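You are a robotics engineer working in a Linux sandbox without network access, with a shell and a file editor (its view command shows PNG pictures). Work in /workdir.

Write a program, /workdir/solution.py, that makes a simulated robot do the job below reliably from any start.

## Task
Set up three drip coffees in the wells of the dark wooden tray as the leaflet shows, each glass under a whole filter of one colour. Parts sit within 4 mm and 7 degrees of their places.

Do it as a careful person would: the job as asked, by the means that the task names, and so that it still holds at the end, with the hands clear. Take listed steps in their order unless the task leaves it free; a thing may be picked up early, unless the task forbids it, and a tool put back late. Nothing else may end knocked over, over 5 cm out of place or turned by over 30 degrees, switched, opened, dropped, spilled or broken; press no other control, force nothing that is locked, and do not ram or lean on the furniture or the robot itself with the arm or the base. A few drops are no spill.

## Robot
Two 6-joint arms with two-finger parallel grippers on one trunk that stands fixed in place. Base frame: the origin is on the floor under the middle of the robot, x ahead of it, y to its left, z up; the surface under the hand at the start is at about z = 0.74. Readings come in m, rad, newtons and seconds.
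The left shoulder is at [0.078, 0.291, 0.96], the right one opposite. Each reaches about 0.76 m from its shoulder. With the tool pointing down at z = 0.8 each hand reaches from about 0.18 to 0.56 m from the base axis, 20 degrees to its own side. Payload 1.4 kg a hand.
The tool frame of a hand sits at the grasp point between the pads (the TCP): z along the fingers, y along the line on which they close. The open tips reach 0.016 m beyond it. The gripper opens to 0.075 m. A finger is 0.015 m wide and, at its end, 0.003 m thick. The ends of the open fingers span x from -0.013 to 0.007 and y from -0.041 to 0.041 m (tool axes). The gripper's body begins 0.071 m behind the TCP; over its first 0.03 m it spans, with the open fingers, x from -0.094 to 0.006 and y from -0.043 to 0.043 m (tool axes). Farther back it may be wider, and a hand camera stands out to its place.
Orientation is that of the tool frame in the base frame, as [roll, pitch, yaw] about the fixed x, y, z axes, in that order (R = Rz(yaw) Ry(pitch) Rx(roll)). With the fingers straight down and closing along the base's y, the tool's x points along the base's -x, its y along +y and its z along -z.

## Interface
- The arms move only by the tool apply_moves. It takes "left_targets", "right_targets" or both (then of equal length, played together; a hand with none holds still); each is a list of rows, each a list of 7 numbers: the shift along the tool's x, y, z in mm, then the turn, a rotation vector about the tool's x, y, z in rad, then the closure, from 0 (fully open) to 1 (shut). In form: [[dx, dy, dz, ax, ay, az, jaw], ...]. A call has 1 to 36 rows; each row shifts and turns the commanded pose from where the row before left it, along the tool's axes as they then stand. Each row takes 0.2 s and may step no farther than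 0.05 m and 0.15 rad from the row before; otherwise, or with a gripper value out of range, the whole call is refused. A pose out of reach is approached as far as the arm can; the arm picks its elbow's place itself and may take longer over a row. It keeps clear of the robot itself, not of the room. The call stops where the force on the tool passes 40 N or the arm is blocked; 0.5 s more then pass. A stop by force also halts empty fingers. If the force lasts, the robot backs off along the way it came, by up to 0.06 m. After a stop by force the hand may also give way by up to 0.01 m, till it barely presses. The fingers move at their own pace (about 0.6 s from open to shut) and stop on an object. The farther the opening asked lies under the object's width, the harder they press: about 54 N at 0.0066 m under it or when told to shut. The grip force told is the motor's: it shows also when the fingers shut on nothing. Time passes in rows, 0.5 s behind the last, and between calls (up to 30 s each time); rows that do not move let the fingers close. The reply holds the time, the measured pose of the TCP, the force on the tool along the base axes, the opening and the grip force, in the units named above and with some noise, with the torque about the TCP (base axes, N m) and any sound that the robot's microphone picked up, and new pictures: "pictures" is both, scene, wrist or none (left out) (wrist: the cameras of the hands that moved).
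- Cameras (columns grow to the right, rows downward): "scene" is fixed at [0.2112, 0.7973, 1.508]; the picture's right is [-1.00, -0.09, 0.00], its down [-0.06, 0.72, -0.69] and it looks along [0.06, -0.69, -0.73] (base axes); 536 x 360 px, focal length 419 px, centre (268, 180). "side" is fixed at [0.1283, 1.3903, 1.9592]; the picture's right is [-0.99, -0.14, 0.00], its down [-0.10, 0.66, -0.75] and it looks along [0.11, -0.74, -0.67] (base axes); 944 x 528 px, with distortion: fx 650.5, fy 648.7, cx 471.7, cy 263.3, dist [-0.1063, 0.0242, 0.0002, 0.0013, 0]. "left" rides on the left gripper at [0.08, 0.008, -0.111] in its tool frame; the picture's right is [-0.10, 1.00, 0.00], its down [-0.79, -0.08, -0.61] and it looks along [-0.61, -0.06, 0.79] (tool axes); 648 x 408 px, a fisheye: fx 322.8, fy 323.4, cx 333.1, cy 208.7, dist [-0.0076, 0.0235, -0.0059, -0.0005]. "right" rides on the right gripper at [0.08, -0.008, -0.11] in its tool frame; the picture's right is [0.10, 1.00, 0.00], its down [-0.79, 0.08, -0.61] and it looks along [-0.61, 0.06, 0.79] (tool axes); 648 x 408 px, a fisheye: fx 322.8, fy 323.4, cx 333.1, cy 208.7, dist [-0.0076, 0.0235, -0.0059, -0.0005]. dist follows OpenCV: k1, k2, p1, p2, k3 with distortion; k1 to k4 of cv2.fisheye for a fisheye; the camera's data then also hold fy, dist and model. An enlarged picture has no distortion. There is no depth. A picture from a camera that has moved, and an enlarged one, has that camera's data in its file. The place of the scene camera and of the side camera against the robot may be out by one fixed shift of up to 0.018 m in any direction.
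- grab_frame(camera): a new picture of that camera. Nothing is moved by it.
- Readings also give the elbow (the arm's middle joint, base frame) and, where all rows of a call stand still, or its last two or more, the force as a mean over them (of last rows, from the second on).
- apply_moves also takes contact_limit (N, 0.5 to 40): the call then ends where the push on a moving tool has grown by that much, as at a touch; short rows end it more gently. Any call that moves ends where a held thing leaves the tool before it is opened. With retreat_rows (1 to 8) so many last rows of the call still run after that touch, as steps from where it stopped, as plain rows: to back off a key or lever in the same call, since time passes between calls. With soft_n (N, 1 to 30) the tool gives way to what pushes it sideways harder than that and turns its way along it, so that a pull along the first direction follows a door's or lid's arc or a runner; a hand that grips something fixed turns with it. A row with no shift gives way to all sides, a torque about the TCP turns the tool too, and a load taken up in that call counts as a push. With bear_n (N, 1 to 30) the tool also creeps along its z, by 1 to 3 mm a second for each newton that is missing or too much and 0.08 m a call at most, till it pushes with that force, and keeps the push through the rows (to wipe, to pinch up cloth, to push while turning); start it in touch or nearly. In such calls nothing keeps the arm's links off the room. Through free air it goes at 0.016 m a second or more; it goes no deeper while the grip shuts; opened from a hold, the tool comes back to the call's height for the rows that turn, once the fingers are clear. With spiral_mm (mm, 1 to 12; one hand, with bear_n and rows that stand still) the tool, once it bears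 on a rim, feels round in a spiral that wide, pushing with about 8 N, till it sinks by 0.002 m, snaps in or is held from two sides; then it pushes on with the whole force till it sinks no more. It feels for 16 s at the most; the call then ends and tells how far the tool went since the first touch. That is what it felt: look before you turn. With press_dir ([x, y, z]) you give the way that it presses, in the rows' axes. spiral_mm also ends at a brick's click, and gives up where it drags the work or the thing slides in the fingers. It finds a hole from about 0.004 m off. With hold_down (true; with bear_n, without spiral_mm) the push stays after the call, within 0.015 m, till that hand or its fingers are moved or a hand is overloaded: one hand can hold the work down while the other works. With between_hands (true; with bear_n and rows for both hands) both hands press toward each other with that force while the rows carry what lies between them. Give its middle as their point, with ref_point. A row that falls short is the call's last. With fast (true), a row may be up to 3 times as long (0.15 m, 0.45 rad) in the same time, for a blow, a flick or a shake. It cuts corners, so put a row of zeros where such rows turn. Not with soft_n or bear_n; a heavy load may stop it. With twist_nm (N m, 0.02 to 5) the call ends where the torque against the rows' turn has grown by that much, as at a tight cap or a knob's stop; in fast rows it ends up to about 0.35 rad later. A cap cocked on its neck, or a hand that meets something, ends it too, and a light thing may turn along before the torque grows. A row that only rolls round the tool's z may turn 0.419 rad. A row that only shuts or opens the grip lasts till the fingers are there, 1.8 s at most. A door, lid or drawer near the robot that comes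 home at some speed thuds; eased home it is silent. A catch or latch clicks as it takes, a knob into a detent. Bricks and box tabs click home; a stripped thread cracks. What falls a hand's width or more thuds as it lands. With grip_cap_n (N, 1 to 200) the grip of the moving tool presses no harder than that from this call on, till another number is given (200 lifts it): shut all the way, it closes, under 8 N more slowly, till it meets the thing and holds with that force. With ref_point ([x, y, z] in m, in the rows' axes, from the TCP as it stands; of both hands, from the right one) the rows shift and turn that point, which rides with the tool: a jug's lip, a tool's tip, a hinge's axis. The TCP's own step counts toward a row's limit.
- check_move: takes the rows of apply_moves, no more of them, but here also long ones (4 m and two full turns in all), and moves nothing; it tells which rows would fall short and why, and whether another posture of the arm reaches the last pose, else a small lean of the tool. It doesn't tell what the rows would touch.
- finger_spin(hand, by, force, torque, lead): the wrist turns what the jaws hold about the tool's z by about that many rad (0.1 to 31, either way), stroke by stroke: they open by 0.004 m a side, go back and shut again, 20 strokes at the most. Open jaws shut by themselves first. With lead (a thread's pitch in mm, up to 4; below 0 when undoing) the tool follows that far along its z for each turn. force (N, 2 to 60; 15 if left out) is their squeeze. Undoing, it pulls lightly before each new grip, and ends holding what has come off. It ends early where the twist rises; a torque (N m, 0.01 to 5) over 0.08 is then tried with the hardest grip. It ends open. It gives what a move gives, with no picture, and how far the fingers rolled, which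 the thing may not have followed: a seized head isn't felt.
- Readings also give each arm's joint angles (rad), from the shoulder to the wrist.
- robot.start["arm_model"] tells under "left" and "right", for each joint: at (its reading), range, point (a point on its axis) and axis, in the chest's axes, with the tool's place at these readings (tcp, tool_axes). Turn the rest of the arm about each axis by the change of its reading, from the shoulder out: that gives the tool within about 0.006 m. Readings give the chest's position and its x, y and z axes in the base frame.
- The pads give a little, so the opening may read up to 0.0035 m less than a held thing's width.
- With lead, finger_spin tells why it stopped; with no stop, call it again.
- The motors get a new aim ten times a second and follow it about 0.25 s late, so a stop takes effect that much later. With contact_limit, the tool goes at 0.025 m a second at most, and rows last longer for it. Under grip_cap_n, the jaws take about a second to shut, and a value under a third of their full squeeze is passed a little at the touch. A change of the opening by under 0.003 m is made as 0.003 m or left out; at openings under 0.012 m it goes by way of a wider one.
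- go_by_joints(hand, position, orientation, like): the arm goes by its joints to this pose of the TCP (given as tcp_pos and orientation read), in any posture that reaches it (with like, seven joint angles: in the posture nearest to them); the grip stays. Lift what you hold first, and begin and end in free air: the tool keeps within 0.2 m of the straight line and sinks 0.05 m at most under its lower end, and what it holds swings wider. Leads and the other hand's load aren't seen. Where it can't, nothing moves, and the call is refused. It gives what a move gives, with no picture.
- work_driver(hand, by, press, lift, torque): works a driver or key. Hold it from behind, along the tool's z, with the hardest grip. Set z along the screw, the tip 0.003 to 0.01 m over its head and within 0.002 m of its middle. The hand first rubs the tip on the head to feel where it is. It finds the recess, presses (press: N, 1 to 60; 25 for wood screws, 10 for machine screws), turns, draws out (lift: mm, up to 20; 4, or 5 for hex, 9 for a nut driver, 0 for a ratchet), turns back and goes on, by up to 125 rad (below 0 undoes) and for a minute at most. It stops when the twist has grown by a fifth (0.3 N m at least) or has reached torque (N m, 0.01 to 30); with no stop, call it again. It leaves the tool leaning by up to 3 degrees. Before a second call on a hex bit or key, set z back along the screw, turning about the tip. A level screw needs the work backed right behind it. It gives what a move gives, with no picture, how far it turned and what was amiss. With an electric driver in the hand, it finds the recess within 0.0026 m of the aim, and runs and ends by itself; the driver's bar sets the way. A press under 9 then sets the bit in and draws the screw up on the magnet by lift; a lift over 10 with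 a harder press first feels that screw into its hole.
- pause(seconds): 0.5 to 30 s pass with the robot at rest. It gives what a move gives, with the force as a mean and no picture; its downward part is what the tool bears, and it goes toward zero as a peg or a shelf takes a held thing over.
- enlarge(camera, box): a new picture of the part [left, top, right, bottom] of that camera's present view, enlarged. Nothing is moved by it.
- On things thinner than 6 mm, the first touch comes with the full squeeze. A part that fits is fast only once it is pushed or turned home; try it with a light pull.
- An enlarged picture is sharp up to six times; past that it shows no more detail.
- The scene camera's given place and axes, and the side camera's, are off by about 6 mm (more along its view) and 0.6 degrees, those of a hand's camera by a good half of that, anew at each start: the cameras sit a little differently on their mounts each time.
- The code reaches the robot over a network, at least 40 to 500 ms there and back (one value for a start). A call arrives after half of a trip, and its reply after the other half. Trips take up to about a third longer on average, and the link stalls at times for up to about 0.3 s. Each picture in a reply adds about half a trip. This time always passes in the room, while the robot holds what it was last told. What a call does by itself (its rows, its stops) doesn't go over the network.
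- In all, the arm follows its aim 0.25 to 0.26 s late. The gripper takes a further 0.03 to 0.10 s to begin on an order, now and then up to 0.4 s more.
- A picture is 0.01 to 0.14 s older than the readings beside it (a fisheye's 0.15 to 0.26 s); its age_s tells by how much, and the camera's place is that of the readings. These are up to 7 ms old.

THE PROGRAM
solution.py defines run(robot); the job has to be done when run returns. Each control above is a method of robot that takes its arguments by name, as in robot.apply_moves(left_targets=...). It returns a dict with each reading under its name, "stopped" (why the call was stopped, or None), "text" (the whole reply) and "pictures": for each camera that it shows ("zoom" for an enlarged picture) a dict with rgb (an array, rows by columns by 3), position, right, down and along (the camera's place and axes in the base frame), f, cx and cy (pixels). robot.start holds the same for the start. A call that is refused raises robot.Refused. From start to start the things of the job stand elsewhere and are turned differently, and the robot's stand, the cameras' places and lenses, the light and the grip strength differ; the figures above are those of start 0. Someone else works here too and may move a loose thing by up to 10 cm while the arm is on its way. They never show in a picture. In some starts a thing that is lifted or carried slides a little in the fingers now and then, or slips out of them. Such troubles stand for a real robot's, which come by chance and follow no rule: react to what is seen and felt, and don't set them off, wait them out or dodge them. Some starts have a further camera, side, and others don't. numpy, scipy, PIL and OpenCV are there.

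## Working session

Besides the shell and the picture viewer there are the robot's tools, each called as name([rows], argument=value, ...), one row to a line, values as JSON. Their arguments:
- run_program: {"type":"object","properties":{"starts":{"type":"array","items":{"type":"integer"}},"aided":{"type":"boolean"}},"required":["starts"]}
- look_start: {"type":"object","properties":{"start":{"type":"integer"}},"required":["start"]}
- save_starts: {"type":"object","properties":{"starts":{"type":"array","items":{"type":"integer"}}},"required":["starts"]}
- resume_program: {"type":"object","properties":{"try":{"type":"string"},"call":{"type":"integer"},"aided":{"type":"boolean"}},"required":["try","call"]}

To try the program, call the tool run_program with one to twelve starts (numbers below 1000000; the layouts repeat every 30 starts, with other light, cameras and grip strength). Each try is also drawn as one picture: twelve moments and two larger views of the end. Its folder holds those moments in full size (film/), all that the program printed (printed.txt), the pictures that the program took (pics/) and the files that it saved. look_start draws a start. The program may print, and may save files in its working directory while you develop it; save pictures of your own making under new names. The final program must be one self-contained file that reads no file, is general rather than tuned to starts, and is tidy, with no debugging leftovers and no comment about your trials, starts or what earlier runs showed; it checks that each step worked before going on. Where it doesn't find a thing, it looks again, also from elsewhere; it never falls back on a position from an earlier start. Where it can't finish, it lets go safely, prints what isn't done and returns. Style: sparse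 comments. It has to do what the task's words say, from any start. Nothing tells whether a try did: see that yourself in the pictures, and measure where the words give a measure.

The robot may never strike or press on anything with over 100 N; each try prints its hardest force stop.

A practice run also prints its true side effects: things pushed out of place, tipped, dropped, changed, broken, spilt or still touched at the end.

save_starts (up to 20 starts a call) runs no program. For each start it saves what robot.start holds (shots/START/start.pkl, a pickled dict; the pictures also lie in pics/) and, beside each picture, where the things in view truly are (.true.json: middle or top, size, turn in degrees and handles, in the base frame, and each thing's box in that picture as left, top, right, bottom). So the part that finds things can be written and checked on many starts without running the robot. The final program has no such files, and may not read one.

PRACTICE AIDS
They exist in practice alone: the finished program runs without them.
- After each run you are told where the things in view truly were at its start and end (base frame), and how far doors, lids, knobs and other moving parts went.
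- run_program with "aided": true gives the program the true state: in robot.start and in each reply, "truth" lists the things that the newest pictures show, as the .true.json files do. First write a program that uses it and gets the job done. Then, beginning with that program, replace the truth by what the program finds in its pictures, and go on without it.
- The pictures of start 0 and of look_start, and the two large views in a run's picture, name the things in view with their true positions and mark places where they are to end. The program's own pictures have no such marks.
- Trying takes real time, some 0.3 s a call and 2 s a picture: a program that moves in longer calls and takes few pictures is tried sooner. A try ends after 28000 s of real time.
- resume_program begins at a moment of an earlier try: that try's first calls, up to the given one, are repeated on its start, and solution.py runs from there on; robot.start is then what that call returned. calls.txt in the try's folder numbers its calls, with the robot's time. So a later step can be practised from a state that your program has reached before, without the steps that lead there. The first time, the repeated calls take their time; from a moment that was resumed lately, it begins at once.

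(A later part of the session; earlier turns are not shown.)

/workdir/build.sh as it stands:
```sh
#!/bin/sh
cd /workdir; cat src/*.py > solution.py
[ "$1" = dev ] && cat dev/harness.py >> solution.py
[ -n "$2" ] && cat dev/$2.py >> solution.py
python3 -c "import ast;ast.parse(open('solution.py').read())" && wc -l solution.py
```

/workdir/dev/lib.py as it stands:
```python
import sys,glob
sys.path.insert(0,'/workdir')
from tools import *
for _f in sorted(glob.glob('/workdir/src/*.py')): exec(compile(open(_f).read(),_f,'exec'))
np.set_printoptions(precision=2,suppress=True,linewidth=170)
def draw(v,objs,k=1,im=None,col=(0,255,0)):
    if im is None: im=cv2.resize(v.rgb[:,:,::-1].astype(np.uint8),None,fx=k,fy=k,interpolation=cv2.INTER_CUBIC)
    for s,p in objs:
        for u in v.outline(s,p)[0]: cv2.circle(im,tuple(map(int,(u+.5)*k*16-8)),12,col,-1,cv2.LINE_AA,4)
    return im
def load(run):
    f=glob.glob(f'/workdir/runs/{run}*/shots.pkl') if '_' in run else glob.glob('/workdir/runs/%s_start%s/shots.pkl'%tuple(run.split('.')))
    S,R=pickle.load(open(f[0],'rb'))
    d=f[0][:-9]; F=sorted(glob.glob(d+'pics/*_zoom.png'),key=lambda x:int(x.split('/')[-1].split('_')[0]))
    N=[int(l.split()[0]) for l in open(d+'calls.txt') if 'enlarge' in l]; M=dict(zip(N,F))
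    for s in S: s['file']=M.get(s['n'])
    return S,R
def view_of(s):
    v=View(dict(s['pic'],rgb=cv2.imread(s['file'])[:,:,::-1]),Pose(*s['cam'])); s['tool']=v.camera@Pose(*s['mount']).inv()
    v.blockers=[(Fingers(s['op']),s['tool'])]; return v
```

```bash
cd /workdir && cat src/g_*.py; cat dev/x_lay.py dev/harness.py
```

```text
# ---------------------------------------------------------------- the job

SURVEY = [(0.9, 0.36, 0.1), (0.35, 0.26, -0.25), (0.0, 0.36, 0.1), (0.25, 0.45, 0.45), (-0.45, 0.45, 0.45),
          (-0.9, 0.37, 0.1), (-0.7, 0.27, -0.25)]  # outward swing, radius and tilt
GRIP_DOUBTS = [(0.0015, 0.03), (0.004, 0.12), (0.008, 0.3)]  # in place and turn


class Job:
    TRIES, PLACINGS = 10, 8

    def __init__(self, robot):
        self.belief = Belief()
        self.arms = [Arm(robot, name, self.belief) for name in ("left", "right")]
        self.world, self.planner = World(self.belief), None
        self.move, self.placings = None, 0
        self.upset, self.unchecked = False, []

    # -- getting about

    @staticmethod
    def perch(arm, swing, radius, tilt):
        heading = arm.side * swing
        return Pose(np.r_[arm.chain.base[:2] + radius * rot(UP * heading)[:2, 0], 1.0], tool_rot(heading, tilt))

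    @staticmethod
    def within_reach(arm, tool):
        out = arm.chain.outward(tool.p)
        for _ in range(6):
            tool = Pose(tool.p - out * max(SPARE - arm.solve(tool.p, tool.R)[1], 0), tool.R)
        return tool

    @staticmethod
    def off_robot(arm, tool, points, most):
        """Shifts a pose away from the robot's own body, if need be, and by this much at most."""
        away = unit(arm.chain.outward(tool.p) + [1, 0, 0])
        shifts = np.outer(np.linspace(0, min(most, 0.16), 25), away)
        room = np.minimum(berth(arm, arm.solve(tool.p + shifts, tool.R)[0]) + 0.012,
                          Stand.distance(tool.out(points) + shifts[:, None]).min(1))
        return Pose(tool.p + shifts[np.minimum(room, 0.028).argmax()], tool.R)

    def route(self, arm, start, goal, height):
        """Up, across at this height, and down."""
        turns = [rot(-UP * arm.chain.swing(end.p)) @ end.R for end in (start, goal)]
        turn = rotvec(turns[1] @ turns[0].T)
        path = [start.raised(z - start.p[2]) for z in np.arange(start.p[2] + 0.02, height, 0.02)]
        count = int(max(flat(goal.p - start.p) / 0.025, np.linalg.norm(turn) / 0.1)) + 1
        for share in np.linspace(0, 1, count + 1):
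            p = np.r_[(start.p + share * (goal.p - start.p))[:2], height]
            path.append(Pose(p, rot(UP * arm.chain.swing(p)) @ rot(share * turn) @ turns[0]))
        path += [goal.raised(z - goal.p[2]) for z in np.arange(goal.p[2], height, 0.02)[::-1]]
        return [self.within_reach(arm, tool) for tool in path]

    def glide(self, arm, goal):
        """Goes to a pose in free air, no higher than it takes to clear all things."""
        start = arm.tool
        points = np.vstack(hand_points(arm.opening))
        if arm.load:
            points = np.vstack([points, arm.grip.out(arm.load.shape.cage())])
        posts = self.planner.posts() if self.planner else np.array([[0.4, 0, 1, TABLE + 0.15]])
        lowest = max(start.p[2], goal.p[2])
        for height in lowest + np.arange(0, max(1.03 - lowest, 0.01), 0.015):
            path = self.route(arm, start, goal, height)
            leeway = np.array([min(np.linalg.norm(tool.p - end.p) for end in (start, goal)) for tool in path])
            path = [self.off_robot(arm, tool, points, 0.7 * most) for tool, most in zip(path, leeway)]
            room = clearance(np.array([tool.out(points) for tool in path]), posts)
            if (room > np.minimum(0.024, 0.5 * leeway - 0.01)).all():
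                break
        arm.follow(path)
        if arm.adrift:
            arm.anchor()

    def park(self, arm):
        if not arm.parked:
            self.glide(arm, self.perch(arm, *SURVEY[0]))
            arm.parked = True

    def travel(self, arm, goal):
        self.park(self.arms[arm is self.arms[0]])
        self.glide(arm, goal)

    def rise(self, arm, height, step=0.015):
        arm.straight(self.within_reach(arm, arm.tool.raised(height)), step)

    def lower(self, arm, goal, point, height, leeway):
        """Brings a point of the tool frame to this height over its goal, sinking only while it is in line."""
        target, level, stuck = goal.out(point), None, 0
        for _ in range(70):
            tool = arm.tool
            off = tool.out(point) - target
            left = off[2] - height
            in_line = flat(off) < leeway(off[2]) * (1 + 0.1 * stuck)
            if in_line and left < (0.0008 if stuck < 4 else 0.0025):
                return True
            stuck = stuck + 1 if level is not None and off[2] > level - 0.0005 else 0
            if stuck == 0:
                level = off[2]
            if stuck > 12:
                return False
            sink = min(left, 0.002 + 0.25 * left, 0.0045) if in_line or left < 0 else 0.0
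            turn = rotvec(goal.R @ tool.R.T)
            R = rot(turn * np.clip(np.linalg.norm(turn) / 0.03, 0.3, 1)) @ tool.R
            arm.nudge(point, Pose(target + UP * (off[2] - sink), R))
        return False

    # -- finding things

    def look_from(self, arm, goal):
        """Takes the camera to this pose, or as near to it as the arm gets."""
        try:
            self.travel(arm, goal)
        except Trouble:
            arm.anchor()

    def survey(self):
        shots = []
        for arm in self.arms:
            self.park(arm)
        for arm in self.arms:
            calibrated = False
            for stop in SURVEY:
                self.look_from(arm, self.perch(arm, *stop))
                calibrated = calibrated or arm.calibrate()
                shots.append(arm.shoot())
            if not calibrated:
                raise Trouble(f"the {arm.name} camera does not make out its fingers")
        self.world.take_stock(shots)
        self.hunt(self.world.unsure())
        if not self.world.tray.standing:
            raise Trouble("the tray is not to be found")
        self.planner = Planner(self.world, self.arms)

    def go_over(self, spot, turn=0.0, arm=None):
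        """Takes an arm, or the handier one, to where its camera has a spot in plain view."""
        arm = arm or min(self.arms, key=lambda arm: flat(spot - arm.chain.base) + 0.05 * arm.parked)
        tilt = np.interp(flat(spot - arm.chain.base), [0.15, 0.4, 0.7], [-0.3, 0.1, 0.5])
        heading = arm.chain.swing(spot) + turn
        back = rot(UP * heading)[:, 0] * (0.02 + (1.04 - spot[2]) * tilt)
        goal = Pose(np.r_[(spot - back)[:2], 0.97], tool_rot(heading, tilt))
        self.look_from(arm, self.off_robot(arm, goal, np.zeros((1, 3)), 0.16))
        return arm

    def hunt(self, parts):
        """Looks for these things, first about where they were and then all over the table."""
        spots = [part.pose.p if part.standing else part.last_seen for part in parts]
        spots = [np.r_[spot[:2], TABLE] for spot in spots if spot is not None]
        grid = [np.array([x, y, TABLE]) for y in np.linspace(0.5, -0.5, 5) for x in (0.27, 0.48, 0.68)]
        if spots:
            grid.sort(key=lambda p: flat(p - spots[0]))
        for spot, turn in [(spot, turn) for turn in (0.0, 0.7, -0.7) for spot in spots] + [(p, 0.0) for p in grid]:
            if all(part.sure for part in parts):
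                return
            shot = self.go_over(spot, turn).shoot()
            view, _ = self.world.digest(shot, search=True)
            for part in parts:
                if part.kind in FALLEN and part.last_seen is not None and not part.sighted:
                    self.world.search_fallen(view, shot, part)
            for part, more in ((part, more) for part in parts for more in (-0.3, 0.4, 0.0)):
                if part.sighted and not part.sure:
                    self.world.digest(self.go_over(part.pose.p, turn + more).shoot(), search=True)
        for part in parts:
            part.standing = part.sighted

    def close_look(self, arm, part, pose, skip=None):
        """Takes in a near picture of what the hand holds and of a part's place."""
        around = arm.tool.into(pose.out(part.shape.cage(0.018, 0.02)))
        shot = arm.shoot(np.vstack([around, arm.grip.out(part.shape.cage(0.008))]) if arm.load else around)
        if arm.load:
            self.check_grip(shot)
        return (shot, *self.world.digest(shot, skip=skip))

    def take_out(self, part):
        if part.slot is not None:
            self.planner.stacks[part.slot].remove(part)
        part.standing, part.slot, part.last_seen = False, None, part.pose.p

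    def inspect(self, arm, part):
        """Looks whether the top part of a coffee sits in its place; if not, it no longer counts as set."""
        seat = self.planner.seat(part.slot, part.kind)
        for turn in (None, 0.5, -0.5):
            if arm is None or turn:
                arm = self.go_over(seat, turn or 0.0)
            shot, view, _ = self.close_look(arm, part, upright(seat), skip=part)
            fits = [self.world.track(view, shot, part, slack) for slack in ((0.0015, 0.03), (0.005, 0.15))]
            if not any(fits):
                continue
            fit = max(filter(None, fits), key=lambda fit: fit.quality + 0.04 * (fit is fits[0]))
            off, sight = fit.pose.p - seat, unit(seat - view.camera.p)
            if lean(fit.pose.R[:, 2]) < 0.06 and np.linalg.norm(off - 0.6 * sight * (off @ sight)) < 0.0035:
                if part.kind != "press":
                    self.world.absorb(view, shot, part, fit)
                return True
            if turn and fit.quality > 0.5:
                self.take_out(part)
                part.lay(fit)
                return False
        self.take_out(part)
        return False

    # -- handling

    def check_grip(self, shot):
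        """Measures how the part sits in the fingers."""
        arm = shot.arm
        if arm.empty:
            raise Trouble(f"the {arm.load} has left the fingers")
        view = View(shot.picture, None)
        self.world.aim_view(view, shot, arm.load, (arm.tool @ arm.grip).p)
        held, best = arm.tool @ arm.grip, None
        slid = [held.raised(-slide) for slide in (0.008, 0.016, -0.008)]
        swung = [arm.tool @ Pose(np.zeros(3), rot([0, turn, 0])) @ arm.grip
                 for turn in (-0.3, 0.3, -0.6, 0.6, -0.9, 0.9) if arm.load.toppled]
        guesses = [(held, doubt) for doubt in GRIP_DOUBTS] + [(pose, GRIP_DOUBTS[1]) for pose in slid + swung]
        for guess, doubt in guesses:
            if guess is not held and best and best.quality > 0.55:
                break
            fit = view.fit(arm.load.shape, guess, spread_about(arm.tool.p - guess.p, *doubt))
            if fit and fit.share > 0.2 and fit.quality > (best.quality + 0.03 if best else 0.42):
                best = fit
        if best:
            arm.grip = arm.tool.inv() @ best.pose
        return best

    def pick(self, move):
        """Takes hold of the part, unless things are not where the plan has them."""
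        arm, part, handling = move.arm, move.part, HANDLING[move.part.kind]

        def goal(height=0.0):
            tool = Pose(*grasp_at(part.kind, part.pose, move.pick, move.tilt))
            return self.within_reach(arm, tool.raised(height)) if height else tool

        top, above = post(part.kind, part.pose)[3] - tip_height(goal().p, goal().R), goal(0.025)
        blind = veiled(arm, part.kind, part.pose, above.p, above.R) > 0.3
        planned = {thing: thing.pose.p for thing in self.world.standing()}
        self.planner.tried.append((arm, part.pose.p, move.pick))
        arm.open_to(handling.opening)
        if blind:
            self.go_over(part.pose.p, arm=arm)
        else:
            self.travel(arm, goal(top + HOVER))
        part.loosen(0.002)
        seen = self.world.digest(arm.shoot(), search=True)[1]
        if any(flat(thing.pose.p - p) > 0.012 for thing, p in planned.items()):
            return
        if blind:
            if part not in seen:
                self.take_out(part)
                return
            self.travel(arm, goal(top + HOVER))
        for height in (top + 0.015, top * 0.5 + 0.008):
            arm.straight(goal(height))
            part.loosen(0.001 * (not blind))
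            if part not in self.close_look(arm, part, part.pose)[2] and not blind:
                self.take_out(part)
                self.rise(arm, top + HOVER - height)
                return
        if not self.lower(arm, goal(), np.zeros(3), 0.0, lambda height: 0.001 + 0.1 * max(height, 0)):
            raise Trouble(f"the fingers do not get down to the {part}")
        arm.open_to(0.0, grip_cap_n=35 if part.toppled else 20)
        self.take_out(part)
        if abs(arm.opening - handling.width) > 0.005:
            raise Trouble(f"the fingers have missed the {part}")
        arm.load, arm.grip = part, arm.tool.inv() @ part.pose
        arm.grip.p[1] -= arm.grip.out(UP * (handling.tips + handling.touch))[1]
        self.rise(arm, 0.02 + handling.depth * (part.pose.p[2] > TABLE + 0.05))
        self.check_grip(arm.shoot(arm.grip.out(part.shape.cage(0.012))))

    def draw_in(self, move):
        arm, part = move.arm, move.part

        def goal():
            return Pose(part.pose.p + move.reach.p, move.reach.R)

        arm.open_to(0.0)
        self.travel(arm, goal().raised(HOVER))
        part.loosen(0.002)
        if part in self.world.digest(arm.shoot())[1]:
            arm.straight(goal().raised(0.015))
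            if part in self.close_look(arm, part, part.pose)[2]:
                self.lower(arm, goal(), TIP, 0.002, lambda height: 0.002 + 0.1 * max(height, 0))
                back, pressed = -arm.chain.outward(part.pose.p), goal().raised(-0.009)
                arm.follow([Pose(pressed.p + back * way, pressed.R) for way in np.arange(0, DRAG, 0.004)], 0.005)
            self.rise(arm, 0.04)
            arm.anchor()
        part.put(arm.tool.out(TIP) * [1, 1, 0] + UP * TABLE, 0.02)
        self.take_out(part)

    def place(self, move):
        """Sets the held part into its coffee or onto the table; it keeps hold of one that does not go in."""
        arm, part, handling = move.arm, move.part, HANDLING[move.part.kind]
        bearer = None if move.slot is None else self.planner.bearer(move.slot, part.kind)
        depth = handling.depth if bearer else 0.0

        def seat():
            return self.planner.seat(move.slot, part.kind) if bearer else move.spot

        def goal():
            R = tool_rot(move.place, move.tilt)
            R = levelled(R @ arm.grip.R[:, 2]) @ R
            return Pose(seat() - R @ arm.grip.p - handling.ahead * rot(UP * move.place)[:, 0], R)

        def leeway(height):
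            """Tight at the bearer's rim; below it the joints steer best if they keep on sinking."""
            if not bearer:
                return 0.003
            if height < depth - 0.002:
                return np.interp(height, [0.001, 0.004], [0.0015, 0.003])
            return 0.001 + 0.15 * max(height - depth - 0.002, 0)

        self.planner.tried.append((arm, seat(), move.place))
        self.travel(arm, goal().raised(depth + HOVER))
        if bearer:
            bearer.loosen(0.001)
        seen = self.close_look(arm, part, upright(seat()))[2]
        arm.straight(self.within_reach(arm, goal().raised(depth + 0.018)))
        seen += self.close_look(arm, part, upright(seat()))[2]
        if bearer and bearer not in seen:
            before = seat()
            if bearer not in self.world.digest(arm.shoot(), search=True)[1] or flat(seat() - before) > 0.008:
                raise Trouble(f"the {bearer} is not seen where it was")
        self.lower(arm, goal(), arm.grip.p, depth + 0.006, leeway)
        self.close_look(arm, part, upright(seat()))
        self.lower(arm, goal(), arm.grip.p, 0.0, leeway)
        if bearer:
            self.world.jostle(self.planner.stacks[move.slot][1:3], 0.001)  # plate and chamber slide easily
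        self.close_look(arm, part, upright(seat()))
        held = arm.tool @ arm.grip
        off = held.p - seat()
        down = off[2] < 0.003 and flat(off) < 0.0035 and lean(held.R[:, 2]) < 0.07 if bearer else off[2] < 0.008
        if not down and self.placings < self.PLACINGS:
            if not bearer:
                self.planner.shunned.append(move.spot)
            self.rise(arm, max(depth + 0.02 - off[2], 0.01), 0.008)
            return
        arm.open_to(handling.width + 0.013)
        arm.load = None
        part.put(seat(), 0.002)
        if bearer:
            part.slot = move.slot
            self.planner.stacks[move.slot].append(part)
        self.rise(arm, part.shape.height - handling.tips + 0.025, 0.008)
        if bearer:
            self.inspect(arm, part)

    def recover(self):
        """Gets the hands clear after trouble, and has the coffees looked over."""
        self.upset, self.unchecked = False, [0, 1, 2]
        for arm in self.arms:
            if arm.load:
                arm.open_to(0.0)
                if arm.empty:
                    arm.load.last_seen, arm.load = arm.tool.p, None
            if not arm.parked:
                if not arm.load:
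                    arm.open_to(max(arm.opening + 0.012, 0.036))
                with suppress(Trouble):
                    self.rise(arm, 0.035)
                arm.anchor()

    # -- the order of things

    def tasks(self):
        """The (part, slot) pairs of the lowest layer that is still to be done."""
        for level, kind in enumerate(KINDS):
            tasks = [(part, slot) for part in self.world.parts
                     if part.kind == kind and part.slot is None and part.tries < self.TRIES
                     for slot in self.planner.slots_for(part) if len(self.planner.stacks[slot]) == level]
            if tasks:
                return tasks
        return []

    def step(self):
        """Does the next thing that is due; False once there is none."""
        lost = [part for part in self.world.parts if not part.standing and part.tries < self.TRIES]
        if self.upset:
            self.recover()
        elif self.move and self.move.arm.load:
            self.placings += 1
            hopeful = self.placings < (2 if self.move.slot is None else 4)
            self.place(self.move if hopeful else self.planner.set_down(self.move))
        elif self.unchecked:
            stack = self.planner.stacks[self.unchecked[-1]]
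            if not stack or self.inspect(None, stack[-1]):
                self.unchecked.pop()
        elif lost:
            self.hunt(lost)
            for part in lost:
                part.tries += 0 if part.standing else 5
        elif self.tasks():
            tasks = self.tasks()
            self.move, self.placings = self.planner.choose(tasks), 0
            if self.move.part:
                self.move.part.tries += 1
                (self.draw_in if self.move.reach else self.pick)(self.move)
            else:
                self.move = None
                for part in {part for part, _ in tasks}:
                    part.tries += 4
                    self.take_out(part)
        elif self.move:
            self.move, self.unchecked = None, [0, 1, 2]
        else:
            return False
        return True

    def build(self):
        for _ in range(200):
            try:
                if not self.step():
                    return
            except Trouble as trouble:
                print("Trouble:", trouble)
                self.upset = True

    def finish(self):
        for arm in self.arms:
            with suppress(Trouble):
                if arm.load:
                    self.placings = self.PLACINGS
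                    self.place(self.planner.set_down(self.move))
                self.park(arm)
        undone = [str(part) for part in self.world.parts if part.slot is None]
        print("Not in place: " + ", ".join(undone) if undone else "The three coffees are set up.")


def run(robot):
    job = Job(robot)
    try:
        job.survey()
        job.build()
    except Exception as error:  # whatever it is, the hands still have to be emptied and cleared
        print("Stopped:", error)
    job.finish()

# ---- practice only: lay chambers on their side on purpose, to try the righting
_pick=Job.pick; DONE=set(); RNG=np.random.default_rng(int(time.time()*1e3)%2**31)
def pick(J,m):
    part=m.part; P=J.planner
    if part in DONE or part.kind!='chamber' or part.toppled: return _pick(J,m)
    DONE.add(part); posts=P.posts(part)
    C={a:P.costs(a,'chamber',part.pose,posts,True) for a in J.arms}
    spots=P.spots(.045,posts,[part.pose.p],14) or P.spots(.03,posts,[part.pose.p],14); sign=RNG.choice([-1,1])
    for k in range(1500):
        if k==900: sign=-sign
        arm=J.arms[RNG.integers(2)]; ti=RNG.integers(14,20) if sign<0 else RNG.integers(3,9); cost,H=C[arm]
        if not np.isfinite(cost[ti]) or not spots: continue
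        grip=Pose(*grasp_at('chamber',part.pose,H[ti],TILTS[ti])).inv()@part.pose
        spot=spots[RNG.integers(len(spots))][0]; h=arm.chain.swing(spot)+RNG.uniform(-1.7,1.7)
        R=tool_rot(h,TILTS[ti]+sign*1.25); tool=Pose(spot-R@grip.out(part.shape.middle)+UP*.039,R)
        if tip_height(tool.p,R)>TABLE+.006 and hand_costs(arm,tool.p[None],R[None],.075,posts,posts,.03,.03,1.0)[0]<3: break
    else: return _pick(J,m)
    J.move=replace(m,arm=arm,tilt=TILTS[ti],pick=H[ti]); _pick(J,J.move)
    if not arm.load: DONE.remove(part); return
    log('DROP',part,spot*1e3,'%.1f %d'%(h,sign))
    J.travel(arm,tool.raised(.04)); J.lower(arm,tool,np.zeros(3),0.,lambda h:.005); arm.open_to(.075); J.rise(arm,.06); arm.open_to(0.)
    raise Trouble('dropped on purpose')
Job.pick=pick
_tasks=Job.tasks
def tasks(J):
    T=_tasks(J); return [] if T and T[0][0].kind=='press' else T
Job.tasks=tasks


# ---- dev harness (not part of the program)
import pickle, time, traceback
LOG=open('log.txt','w',buffering=1); SHOTS=[]; TR={}; ROWS=[]
np.set_printoptions(precision=1,suppress=True,linewidth=200,floatmode='fixed')
def log(*a): _print('%4d %5.0f'%(Spy.n,Spy.t),*a,file=LOG)
class Spy:
    n=0; t=0; truth=[]
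    def __init__(s,r): s.r=r; s.start=r.start; s.Refused=r.Refused
    def __getattr__(s,k):
        def f(**a):
            rep=getattr(s.r,k)(**a); Spy.n+=1; Spy.t=rep.get('time_s',Spy.t); Spy.last=rep
            if k=='enlarge': Spy.truth=rep.get('truth') or []
            if rep.get('stopped'): log('STOPPED',rep['stopped'])
            for l in rep['text'].split('\n'):
                if 'out of reach' in l: log('SHORT',l[:150])
                if 'sound' in l.lower() or 'hear' in l.lower(): log('SOUND',l)
            return rep
        return f
def true_of(part,p):
    c=[t for t in Spy.truth if t['name'].split()[-1]==part.kind and t['name'].split()[0] in('coffee',part.colour)]
    if not c: return None
    t=min(c,key=lambda t:flat(np.array(t['centre'])-p)); return np.array([*t['centre'][:2],t['foot_top_z'][0]]),t['tilt']
def wrap(cls,name,before=None,after=None):
    f=getattr(cls,name)
    def g(*a,**k):
        n=Spy.n
        if before: before(*a,**k)
        r=f(*a,**k)
        if after: g.calls=Spy.n-n; after(r,g.calls,*a,**k)
        return r
    setattr(cls,name,g)
def a_digest(r,n,W,shot,search=False,skip=None):
    view,conf=r; arm=shot.arm
    SHOTS.append(dict(n=getattr(shot,'n',Spy.n),pic={k:v for k,v in shot.picture.items() if k!='rgb'},cam=(view.camera.p,view.camera.R),mount=(arm.mount.p,arm.mount.R),op=shot.opening,hand=arm.name,angles=shot.angles,search=search,
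        parts=[(p.kind,p.colour,p.pose.p,p.pose.R,p in conf,p.slot) for p in W.standing()],load=arm.load and (arm.load.kind,arm.load.colour,arm.grip.p,arm.grip.R),truth=Spy.truth))
    log('  look',len(SHOTS)-1,arm.name[0],'f%d'%view.f,' '.join(p.colour[0]+p.kind[:2] for p in conf))
wrap(World,'digest',after=a_digest)
def a_track(r,n,W,view,shot,part,slack=None):
    if slack or np.linalg.norm(part.pose.p-view.camera.p)<.24 and Job.on: log('     fit',part.colour[0]+part.kind[:2],r and 'q%.2f s%.2f d%s lean%.1f'%(r.quality,r.share,(r.pose.p-part.pose.p)*1e3,np.degrees(lean(r.pose.R[:,2]))))
Job.on=False
wrap(World,'track',after=a_track)
def b_pick(J,m): Job.on=True; log('PICK',m.part,m.arm.name,'tilt %.1f cost %.1f'%(m.tilt,m.cost),'slot',m.slot,'spot',m.spot)
wrap(Job,'pick',before=b_pick,after=lambda r,n,J,m:log(' picked',bool(m.arm.load),'open %.1f'%(m.arm.opening*1e3)))
wrap(Job,'lower',after=lambda r,n,J,arm,goal,point,h,lee:log('  lower',r,n,'off',(arm.tool.out(point)-goal.out(point))*1e3,'turn',np.degrees(rotvec(arm.tool.R@goal.R.T)),'spare %.0f'%(1e3*arm.solve(goal.p,goal.R)[1]),'F',np.array(Spy.last.get(arm.name+'_wrist_force',0.))))
def a_grip(r,n,J,shot):
    arm=shot.arm; w=arm.tool@arm.grip; log('     grip',r and 'q%.2f'%r.quality,arm.grip.p*1e3,'lean %.1f'%np.degrees(lean(w.R[:,2])),'axis',np.degrees(arm.grip.R[:2,2]))
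wrap(Job,'check_grip',after=a_grip)
def a_place(r,n,J,m):
    t=true_of(m.part,m.part.pose.p); s=''
    if m.arm.load: return log(' KEPT HOLD')
    if t and m.slot is not None:
        b=J.planner.bearer(m.slot,m.part.kind)
        if b is not J.world.tray: u=true_of(b,b.pose.p); s='true rel %s est rel %s'%(u and (t[0]-u[0])*1e3,(m.part.pose.p-b.pose.p)*1e3)
    log(' placed',m.part,'truth',t and (t[0]*1e3,t[1]),s)
wrap(Job,'place',after=a_place)
wrap(Job,'inspect',after=lambda r,n,J,arm,p:(not r or n>2 and arm) and log(' INSPECT',p,r,n,'askew' if p.askew else ''))
wrap(Job,'hunt',before=lambda J,ps:ps and log('HUNT',*ps),after=lambda r,n,J,ps:ps and log(' hunted',n,*[(str(p),p.sure,p.pose.p*1e3) for p in ps]))
wrap(Job,'recover',before=lambda J:log('RECOVER'))
_print=print
def print(*a,**k):
    _print(*a,**k)
    if not k: log('PRINT',*a)
wrap(Arm,'shoot',after=lambda r,n,a,around=None:setattr(r,'n',Spy.n))
wrap(Arm,'calibrate',after=lambda r,n,a:log('calibrate',a.name,r,a.mount.p*1e3))
def a_survey(r,n,J):
    for a in J.arms: e=J.belief.x[a.index]; log(a.name,'dq',np.degrees(e[:6]),'tool',e[6:9]*1e3,np.degrees(e[9:12]),'base',e[12:15]*1e3)
    log('unsure',*J.world.unsure())
wrap(Job,'survey',after=a_survey)
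def verdict(robot):
    T=robot.grab_frame(camera='scene').get('truth') or []
    tray=[t for t in T if 'tray' in t['name']]
    if not tray: return 'no truth'
    a=np.radians(tray[0]['yaw'])%np.pi; bad=[]; worst=0
    for slot,c in enumerate(COLOURS):
        w=np.array(tray[0]['centre'][:2])+(1-slot)*.115*np.array([np.cos(a),np.sin(a)])
        for k,z in zip(KINDS,(.751,.823,.831,.853,.881)):
            c_=[t for t in T if t['name'].split()[-1]==k and t['name'].split()[0] in('coffee',c)]
            if not c_: bad.append(c+' '+k+' unseen'); continue
            t=min(c_,key=lambda t:flat(np.array(t['centre'][:2])-w)); d=flat(np.array(t['centre'][:2])-w); worst=max(worst,d)
            if d>.0039 or t['tilt']>3 or abs(t['foot_top_z'][0]-z)>.0025: bad.append('%s %s d%.0f t%d z%.3f'%(c,k,d*1e3,t['tilt'],t['foot_top_z'][0]))
    return 'VERDICT %s worst %.1f'%(bad[:4] or 'ok',worst*1e3)
_run=run
def run(robot):
    t=time.time()
    try: _run(Spy(robot))
    except Exception: log(traceback.format_exc()); print('CRASH',traceback.format_exc()[-400:])
    print(verdict(robot))
    pickle.dump((SHOTS,ROWS),open('shots.pkl','wb')); print('calls',Spy.n,'sim',Spy.t,'real %.0f'%(time.time()-t))
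def a_top(r,n,W,view,shot,part):
    if part.sighted:
        t=true_of(part,part.pose.p); log(' TOPPLED?',part,part.pose.out(part.shape.middle)*1e3,'az %.0f lean %.0f merit %.2f'%(np.degrees(azimuth(part.pose.R[:,2])),np.degrees(lean(part.pose.R[:,2])),part.merit),'true',t and (t[0][:2]*1e3,t[1]))
wrap(World,'search_fallen',after=a_top)
wrap(Job,'draw_in',before=lambda J,m:log('DRAW IN',m.part,m.arm.name,m.cost,m.reach.p*1e3,m.reach.R[2]))

def a_nudge(r,n,arm,point,goal):
    off=arm.tool.out(point)-goal.p; h=unit(np.cross(goal.R[:,1],UP))
    ROWS.append((Spy.n,arm.name,arm.load and arm.load.kind,arm.tool.out(point),goal.p,h,np.array(Spy.last.get(arm.name+'_wrist_force',0.))))
wrap(Arm,'nudge',after=a_nudge)
```

```bash
cd /workdir && ./build.sh dev x_lay && cat dev/brief.sh && cat dev/t_lie.py
```

```text
1938 solution.py
#!/bin/sh
# brief.sh RUN START [from-line count]
grep -h -v "  look\|     fit\|     grip\|lower True" /workdir/runs/$1_start$2/log.txt | sed -e 's/array//g' -e 's/  */ /g' | cut -c1-${W:-160} | tail -n +${3:-1} | head -${4:-40}
from lib import *
import time, multiprocessing as mp, types
cv2.setNumThreads(1)
def one(a):
    run,i,t=a; S,_=load(run); s=S[i]; col=t['name'].split()[0]; kind=t['name'].split()[-1]; part=types.SimpleNamespace(kind=kind,colour=col); shape=FALLEN[kind]
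    v=view_of(s); v.blockers.append((Stand,upright([0,0,0]))); c=np.array(t['centre'])
    K=[p for p in s['parts'] if p[0]!='tray' and (p[0],p[1])!=(kind,col)]
    base=list(v.blockers); near=lambda m:[(SHAPES[q[0]],Pose(q[2],q[3])) for q in K if flat(q[2]-m)<.2]
    v.blockers=base+near(c); vis=v.shows(c+np.vstack([ring(.025,0,12)[0]])).mean()*(np.linalg.norm(c-v.camera.p)<.43); v.blockers=base
    if v.wood is None: return
    t0=time.process_time(); H=v.fallen_poses(part); t1=time.process_time()
    H=[h for h in H if all(np.linalg.norm(np.cross(q[2]+SHAPES[q[0]].middle-v.camera.p,unit(h.out(shape.middle)-v.camera.p)))>.04 for q in K)]
    out=[]
    for r,p in enumerate(H[:20]):
        v.blockers=base+near(p.p)
        f=v.fit(shape,p,spread_about(p.R@shape.middle,.003,np.array([.06,.06,.02] if kind=='plate' else [.02,.02,.07])))
        if f and kind=='chamber': f=max(f,v.reversed_fit(shape,f.pose) or f,key=lambda f:f.quality)
        if f and f.share>.6:
            g=v.fallen_match(part,f.pose).max(); m=f.pose.out(shape.middle)
            out.append((g*f.quality,g,f.quality,r,on_wood(v,kind,f.pose),np.linalg.norm(m-c)*1e3,np.degrees(azimuth(f.pose.R[:,2])),np.degrees(lean(f.pose.R[:,2])),unit(f.pose.into(v.camera.p)-shape.middle)[2]))
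    out.sort(reverse=True)
    if not out: return '%s %d %s v%.1f -'%(run,i,col[0],vis) if vis>.5 else None
    same=lambda o:o[5]<20 and np.cos(np.radians(o[6]-out[0][6]))>.9
    fm=lambda o:'s%.2f m%.2f q%.2f r%d w%d d%.0f az%.0f l%.0f'%o[0][:8] if o else '-'
    if vis>.5 or out[0][0]>.08: return '%s %d %s v%.1f y%d %.0fs | %s | %s'%(run,i,col[0],vis,t['yaw'],t1-t0,fm(out),fm([o for o in out[1:] if not same(o)])[:5])
if __name__=='__main__':
    J=[(run,i,t) for run in sys.argv[3:] for i,s in enumerate(load(run)[0]) if s['pic']['f']<600 for t in s['truth'] if sys.argv[2] in t['name'] and 8<t['tilt']<100 and t['centre'][2]<.775 and s['file']][:int(sys.argv[1])]
    with mp.Pool(2) as P:
        for r in P.imap(one,J):
            if r: print(r,flush=True)
```

run_program(starts=[1301,1302,1307,1310,1311], aided=true)

```text
start 1301: the program ran to its end; ended at 1190 s after 864 calls; force stops 0; side effects: none; picture: runs/053_start1301/film.png
truly, at the start (base frame, m): coffee tray middle [0.43, -0.05, 0.749], turned -90.0 degrees; coffee glass middle [0.577, 0.063, 0.779], turned -102.0 degrees; red filter plate middle [0.417, 0.385, 0.772], turned -79.0 degrees; red filter chamber middle [0.526, -0.318, 0.768], turned -6.0 degrees; red filter press middle [0.234, -0.25, 0.756], turned 52.0 degrees; red filter lid middle [0.321, -0.509, 0.754], turned -32.0 degrees; coffee glass middle [0.403, 0.201, 0.779], turned 57.0 degrees; gold filter plate middle [0.534, 0.407, 0.772], turned -79.0 degrees; gold filter chamber middle [0.623, -0.448, 0.768], turned -6.0 degrees; gold filter press middle [0.558, -0.182, 0.756], turned -96.0 degrees; gold filter lid middle [0.3, -0.372, 0.754], turned 37.0 degrees; coffee glass middle [0.551, 0.237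, 0.779], turned -36.0 degrees; blue filter plate middle [0.299, 0.363, 0.772], turned -79.0 degrees; blue filter chamber middle [0.632, -0.258, 0.768], turned 101.0 degrees; blue filter press middle [0.277, -0.147, 0.756], turned 65.0 degrees; blue filter lid middle [0.452, -0.485, 0.754], turned -82.0 degrees
truly, at the end (base frame, m): coffee tray middle [0.43, -0.05, 0.749], turned -90.0 degrees; coffee glass middle [0.43, -0.166, 0.79], turned -129.0 degrees; red filter plate middle [0.43, 0.064, 0.831], turned -125.0 degrees; red filter chamber middle [0.431, 0.064, 0.859], turned -119.0 degrees; red filter press middle [0.234, -0.25, 0.756], turned 52.0 degrees; red filter lid middle [0.321, -0.509, 0.754], turned -32.0 degrees; coffee glass middle [0.43, 0.065, 0.79], turned 40.0 degrees; gold filter plate middle [0.43, -0.051, 0.831], turned -134.0 degrees; gold filter chamber middle [0.429, -0.05, 0.859], turned -2.0 degrees; gold filter press middle [0.558, -0.182, 0.756], turned -96.0 degrees; gold filter lid middle [0.3, -0.372, 0.754], turned 37.0 degrees; coffee glass middle [0.43, -0.051, 0.79], turned -72.0 degrees; blue filter plate middle [0.431, -0.166, 0.831], turned 170.0 degrees; blue filter chamber middle [0.43, -0.165, 0.859], turned 16.0 degrees; blue filter press middle [0.277, -0.147, 0.756], turned 65.0 degrees; blue filter lid middle [0.452, -0.485, 0.754], turned -82.0 degrees
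Trouble: dropped on purpose
Trouble: dropped on purpose
Trouble: dropped on purpose
Not in place: red press, gold press, blue press, red lid, gold lid, blue lid
VERDICT ['red press d371 t0 z0.740', 'red lid d584 t0 z0.740', 'gold press d184 t0 z0.740', 'gold lid d347 t0 z0.740'] worst 584.3
calls 863 sim 1189.8 real 817

start 1302: the program ran to its end; ended at 1677 s after 915 calls; force stops 0; side effects: none; picture: runs/053_start1302/film.png
truly, at the start (base frame, m): coffee tray middle [0.422, 0.066, 0.749], turned 93.0 degrees; coffee glass middle [0.297, 0.212, 0.779], turned 135.0 degrees; red filter plate middle [0.529, 0.527, 0.772], turned -103.0 degrees; red filter chamber middle [0.303, -0.093, 0.768], turned -165.0 degrees; red filter press middle [0.293, -0.009, 0.756], turned -66.0 degrees; red filter lid middle [0.311, -0.219, 0.754], turned 89.0 degrees; coffee glass middle [0.311, 0.324, 0.779], turned 85.0 degrees; gold filter plate middle [0.646, 0.499, 0.772], turned -103.0 degrees; gold filter chamber middle [0.582, 0.014, 0.768], turned 150.0 degrees; gold filter press middle [0.576, -0.084, 0.756], turned 43.0 degrees; gold filter lid middle [0.398, -0.211, 0.754], turned 73.0 degrees; coffee glass middle [0.569, 0.126, 0.779], turned -71.0 degrees; blue filter plate middle [0.412, 0.554, 0.772], turned -103.0 degrees; blue filter chamber middle [0.408, -0.355, 0.768], turned 108.0 degrees; blue filter press middle [0.486, 0.305, 0.756], turned -59.0 degrees; blue filter lid middle [0.605, -0.284, 0.754], turned -97.0 degrees
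truly, at the end (base frame, m): coffee tray middle [0.422, 0.066, 0.749], turned 93.0 degrees; coffee glass middle [0.422, 0.066, 0.79], turned 122.0 degrees; red filter plate middle [0.415, 0.181, 0.831], turned -148.0 degrees; red filter chamber middle [0.414, 0.181, 0.859], turned -48.0 degrees; red filter press middle [0.293, -0.009, 0.756], turned -66.0 degrees; red filter lid middle [0.311, -0.219, 0.754], turned 89.0 degrees; coffee glass middle [0.415, 0.181, 0.79], turned 60.0 degrees; gold filter plate middle [0.421, 0.067, 0.831], turned -154.0 degrees; gold filter chamber middle [0.422, 0.066, 0.859], turned 154.0 degrees; gold filter press middle [0.576, -0.084, 0.756], turned 43.0 degrees; gold filter lid middle [0.398, -0.211, 0.754], turned 73.0 degrees; coffee glass middle [0.429, -0.049, 0.79], turned -114.0 degrees; blue filter plate middle [0.429, -0.05, 0.831], turned 177.0 degrees; blue filter chamber middle [0.429, -0.049, 0.859], turned 126.0 degrees; blue filter press middle [0.486, 0.305, 0.756], turned -59.0 degrees; blue filter lid middle [0.605, -0.284, 0.754], turned -97.0 degrees
Trouble: dropped on purpose
Trouble: dropped on purpose
Trouble: dropped on purpose
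Not in place: red press, gold press, blue press, red lid, gold lid, blue lid
VERDICT ['red press d226 t0 z0.740', 'red lid d413 t0 z0.740', 'gold press d215 t0 z0.740', 'gold lid d278 t0 z0.740'] worst 413.4
calls 914 sim 1675.7 real 977

start 1307: the program ran to its end; ended at 1025 s after 816 calls; force stops 0; side effects: none; picture: runs/053_start1307/film.png
truly, at the start (base frame, m): coffee tray middle [0.421, 0.189, 0.749], turned -82.0 degrees; coffee glass middle [0.317, 0.551, 0.779], turned -13.0 degrees; red filter plate middle [0.432, 0.443, 0.772], turned -87.0 degrees; red filter chamber middle [0.482, -0.121, 0.768], turned 113.0 degrees; red filter press middle [0.289, 0.031, 0.756], turned 48.0 degrees; red filter lid middle [0.352, -0.347, 0.754], turned 129.0 degrees; coffee glass middle [0.568, 0.246, 0.779], turned 174.0 degrees; gold filter plate middle [0.551, 0.448, 0.772], turned -87.0 degrees; gold filter chamber middle [0.318, -0.204, 0.768], turned -90.0 degrees; gold filter press middle [0.253, -0.122, 0.756], turned 140.0 degrees; gold filter lid middle [0.5, -0.253, 0.754], turned 88.0 degrees; coffee glass middle [0.57, 0.118, 0.779], turned 158.0 degrees; blue filter plate middle [0.312, 0.437, 0.772], turned -87.0 degrees; blue filter chamber middle [0.514, -0.36, 0.768], turned 176.0 degrees; blue filter press middle [0.258, 0.141, 0.756], turned -74.0 degrees; blue filter lid middle [0.573, -0.032, 0.754], turned 79.0 degrees
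truly, at the end (base frame, m): coffee tray middle [0.421, 0.189, 0.749], turned -82.0 degrees; coffee glass middle [0.404, 0.302, 0.79], turned -57.0 degrees; red filter plate middle [0.405, 0.302, 0.831], turned -108.0 degrees; red filter chamber middle [0.405, 0.303, 0.859], turned 58.0 degrees; red filter press middle [0.289, 0.031, 0.756], turned 48.0 degrees; red filter lid middle [0.352, -0.347, 0.754], turned 129.0 degrees; coffee glass middle [0.421, 0.189, 0.79], turned 163.0 degrees; gold filter plate middle [0.42, 0.188, 0.831], turned -121.0 degrees; gold filter chamber middle [0.42, 0.189, 0.859], turned 91.0 degrees; gold filter press middle [0.253, -0.122, 0.756], turned 140.0 degrees; gold filter lid middle [0.5, -0.253, 0.754], turned 88.0 degrees; coffee glass middle [0.437, 0.074, 0.79], turned 135.0 degrees; blue filter plate middle [0.437, 0.074, 0.831], turned -147.0 degrees; blue filter chamber middle [0.437, 0.075, 0.859], turned -92.0 degrees; blue filter press middle [0.258, 0.141, 0.756], turned -74.0 degrees; blue filter lid middle [0.573, -0.032, 0.754], turned 79.0 degrees
Trouble: dropped on purpose
Trouble: dropped on purpose
Trouble: dropped on purpose
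Not in place: red press, gold press, blue press, red lid, gold lid, blue lid
VERDICT ['red press d296 t0 z0.740', 'red lid d652 t0 z0.740', 'gold press d353 t0 z0.740', 'gold lid d449 t0 z0.740'] worst 652.0
calls 815 sim 1025.1 real 736

start 1310: the program ran to its end; ended at 1375 s after 869 calls; force stops 0; side effects: none; picture: runs/053_start1310/film.png
truly, at the start (base frame, m): coffee tray middle [0.489, 0.041, 0.749], turned -91.0 degrees; coffee glass middle [0.289, 0.287, 0.779], turned -33.0 degrees; red filter plate middle [0.532, 0.433, 0.772], turned -81.0 degrees; red filter chamber middle [0.505, -0.347, 0.768], turned 177.0 degrees; red filter press middle [0.375, 0.085, 0.756], turned 122.0 degrees; red filter lid middle [0.469, -0.215, 0.754], turned -17.0 degrees; coffee glass middle [0.354, 0.561, 0.779], turned -93.0 degrees; gold filter plate middle [0.651, 0.452, 0.772], turned -81.0 degrees; gold filter chamber middle [0.608, -0.122, 0.768], turned -32.0 degrees; gold filter press middle [0.338, -0.058, 0.756], turned 93.0 degrees; gold filter lid middle [0.395, -0.41, 0.754], turned 38.0 degrees; coffee glass middle [0.554, 0.292, 0.779], turned 98.0 degrees; blue filter plate middle [0.414, 0.415, 0.772], turned -81.0 degrees; blue filter chamber middle [0.721, -0.289, 0.768], turned 13.0 degrees; blue filter press middle [0.46, 0.287, 0.756], turned 51.0 degrees; blue filter lid middle [0.578, -0.242, 0.754], turned 102.0 degrees
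truly, at the end (base frame, m): coffee tray middle [0.489, 0.041, 0.749], turned -91.0 degrees; coffee glass middle [0.486, -0.075, 0.79], turned -14.0 degrees; red filter plate middle [0.492, 0.155, 0.831], turned -115.0 degrees; red filter chamber middle [0.492, 0.155, 0.859], turned -138.0 degrees; red filter press middle [0.375, 0.085, 0.756], turned 122.0 degrees; red filter lid middle [0.469, -0.215, 0.754], turned -17.0 degrees; coffee glass middle [0.489, 0.04, 0.79], turned -166.0 degrees; gold filter plate middle [0.488, 0.04, 0.831], turned -127.0 degrees; gold filter chamber middle [0.488, 0.039, 0.859], turned -50.0 degrees; gold filter press middle [0.338, -0.058, 0.756], turned 93.0 degrees; gold filter lid middle [0.395, -0.41, 0.754], turned 38.0 degrees; coffee glass middle [0.492, 0.156, 0.79], turned 80.0 degrees; blue filter plate middle [0.486, -0.076, 0.831], turned -141.0 degrees; blue filter chamber middle [0.486, -0.076, 0.859], turned 83.0 degrees; blue filter press middle [0.46, 0.287, 0.756], turned 51.0 degrees; blue filter lid middle [0.578, -0.242, 0.754], turned 102.0 degrees
Trouble: dropped on purpose
Trouble: dropped on purpose
Trouble: dropped on purpose
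Not in place: red press, gold press, blue press, red lid, gold lid, blue lid
VERDICT ['red press d136 t0 z0.740', 'red lid d372 t0 z0.740', 'gold press d181 t0 z0.740', 'gold lid d461 t0 z0.740'] worst 460.7
calls 868 sim 1374.3 real 872

start 1311: the program ran to its end; ended at 1319 s after 878 calls; force stops 0; side effects: none; picture: runs/053_start1311/film.png
truly, at the start (base frame, m): coffee tray middle [0.415, -0.018, 0.749], turned 81.0 degrees; coffee glass middle [0.305, 0.218, 0.779], turned 175.0 degrees; red filter plate middle [0.507, 0.345, 0.772], turned -94.0 degrees; red filter chamber middle [0.278, -0.479, 0.768], turned 151.0 degrees; red filter press middle [0.272, -0.022, 0.756], turned 29.0 degrees; red filter lid middle [0.445, -0.295, 0.754], turned -117.0 degrees; coffee glass middle [0.478, 0.24, 0.779], turned 102.0 degrees; gold filter plate middle [0.627, 0.337, 0.772], turned -94.0 degrees; gold filter chamber middle [0.265, -0.181, 0.768], turned 98.0 degrees; gold filter press middle [0.323, -0.387, 0.756], turned 43.0 degrees; gold filter lid middle [0.489, -0.452, 0.754], turned 62.0 degrees; coffee glass middle [0.574, 0.144, 0.779], turned 164.0 degrees; blue filter plate middle [0.387, 0.354, 0.772], turned -94.0 degrees; blue filter chamber middle [0.291, -0.292, 0.768], turned 61.0 degrees; blue filter press middle [0.259, 0.065, 0.756], turned -32.0 degrees; blue filter lid middle [0.591, -0.453, 0.754], turned -137.0 degrees
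truly, at the end (base frame, m): coffee tray middle [0.415, -0.018, 0.749], turned 81.0 degrees; coffee glass middle [0.415, -0.018, 0.79], turned 152.0 degrees; red filter plate middle [0.433, 0.095, 0.831], turned -129.0 degrees; red filter chamber middle [0.432, 0.095, 0.859], turned -36.0 degrees; red filter press middle [0.272, -0.022, 0.756], turned 29.0 degrees; red filter lid middle [0.445, -0.295, 0.754], turned -117.0 degrees; coffee glass middle [0.433, 0.096, 0.79], turned 82.0 degrees; gold filter plate middle [0.415, -0.019, 0.831], turned -140.0 degrees; gold filter chamber middle [0.369, -0.437, 0.769], turned 66.0 degrees; gold filter press middle [0.323, -0.387, 0.756], turned 43.0 degrees; gold filter lid middle [0.489, -0.452, 0.754], turned 62.0 degrees; coffee glass middle [0.398, -0.132, 0.79], turned 129.0 degrees; blue filter plate middle [0.397, -0.131, 0.831], turned -156.0 degrees; blue filter chamber middle [0.493, 0.267, 0.768], turned 131.0 degrees; blue filter press middle [0.259, 0.065, 0.756], turned -32.0 degrees; blue filter lid middle [0.591, -0.453, 0.754], turned -137.0 degrees
Trouble: dropped on purpose
Trouble: dropped on purpose
Trouble: dropped on purpose
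Not in place: gold chamber, blue chamber, red press, gold press, blue press, red lid, gold lid, blue lid
VERDICT ['red press d199 t0 z0.740', 'red lid d391 t0 z0.740', 'gold chamber d422 t88 z0.734', 'gold press d380 t0 z0.740'] worst 440.3
calls 877 sim 1318.5 real 949
```

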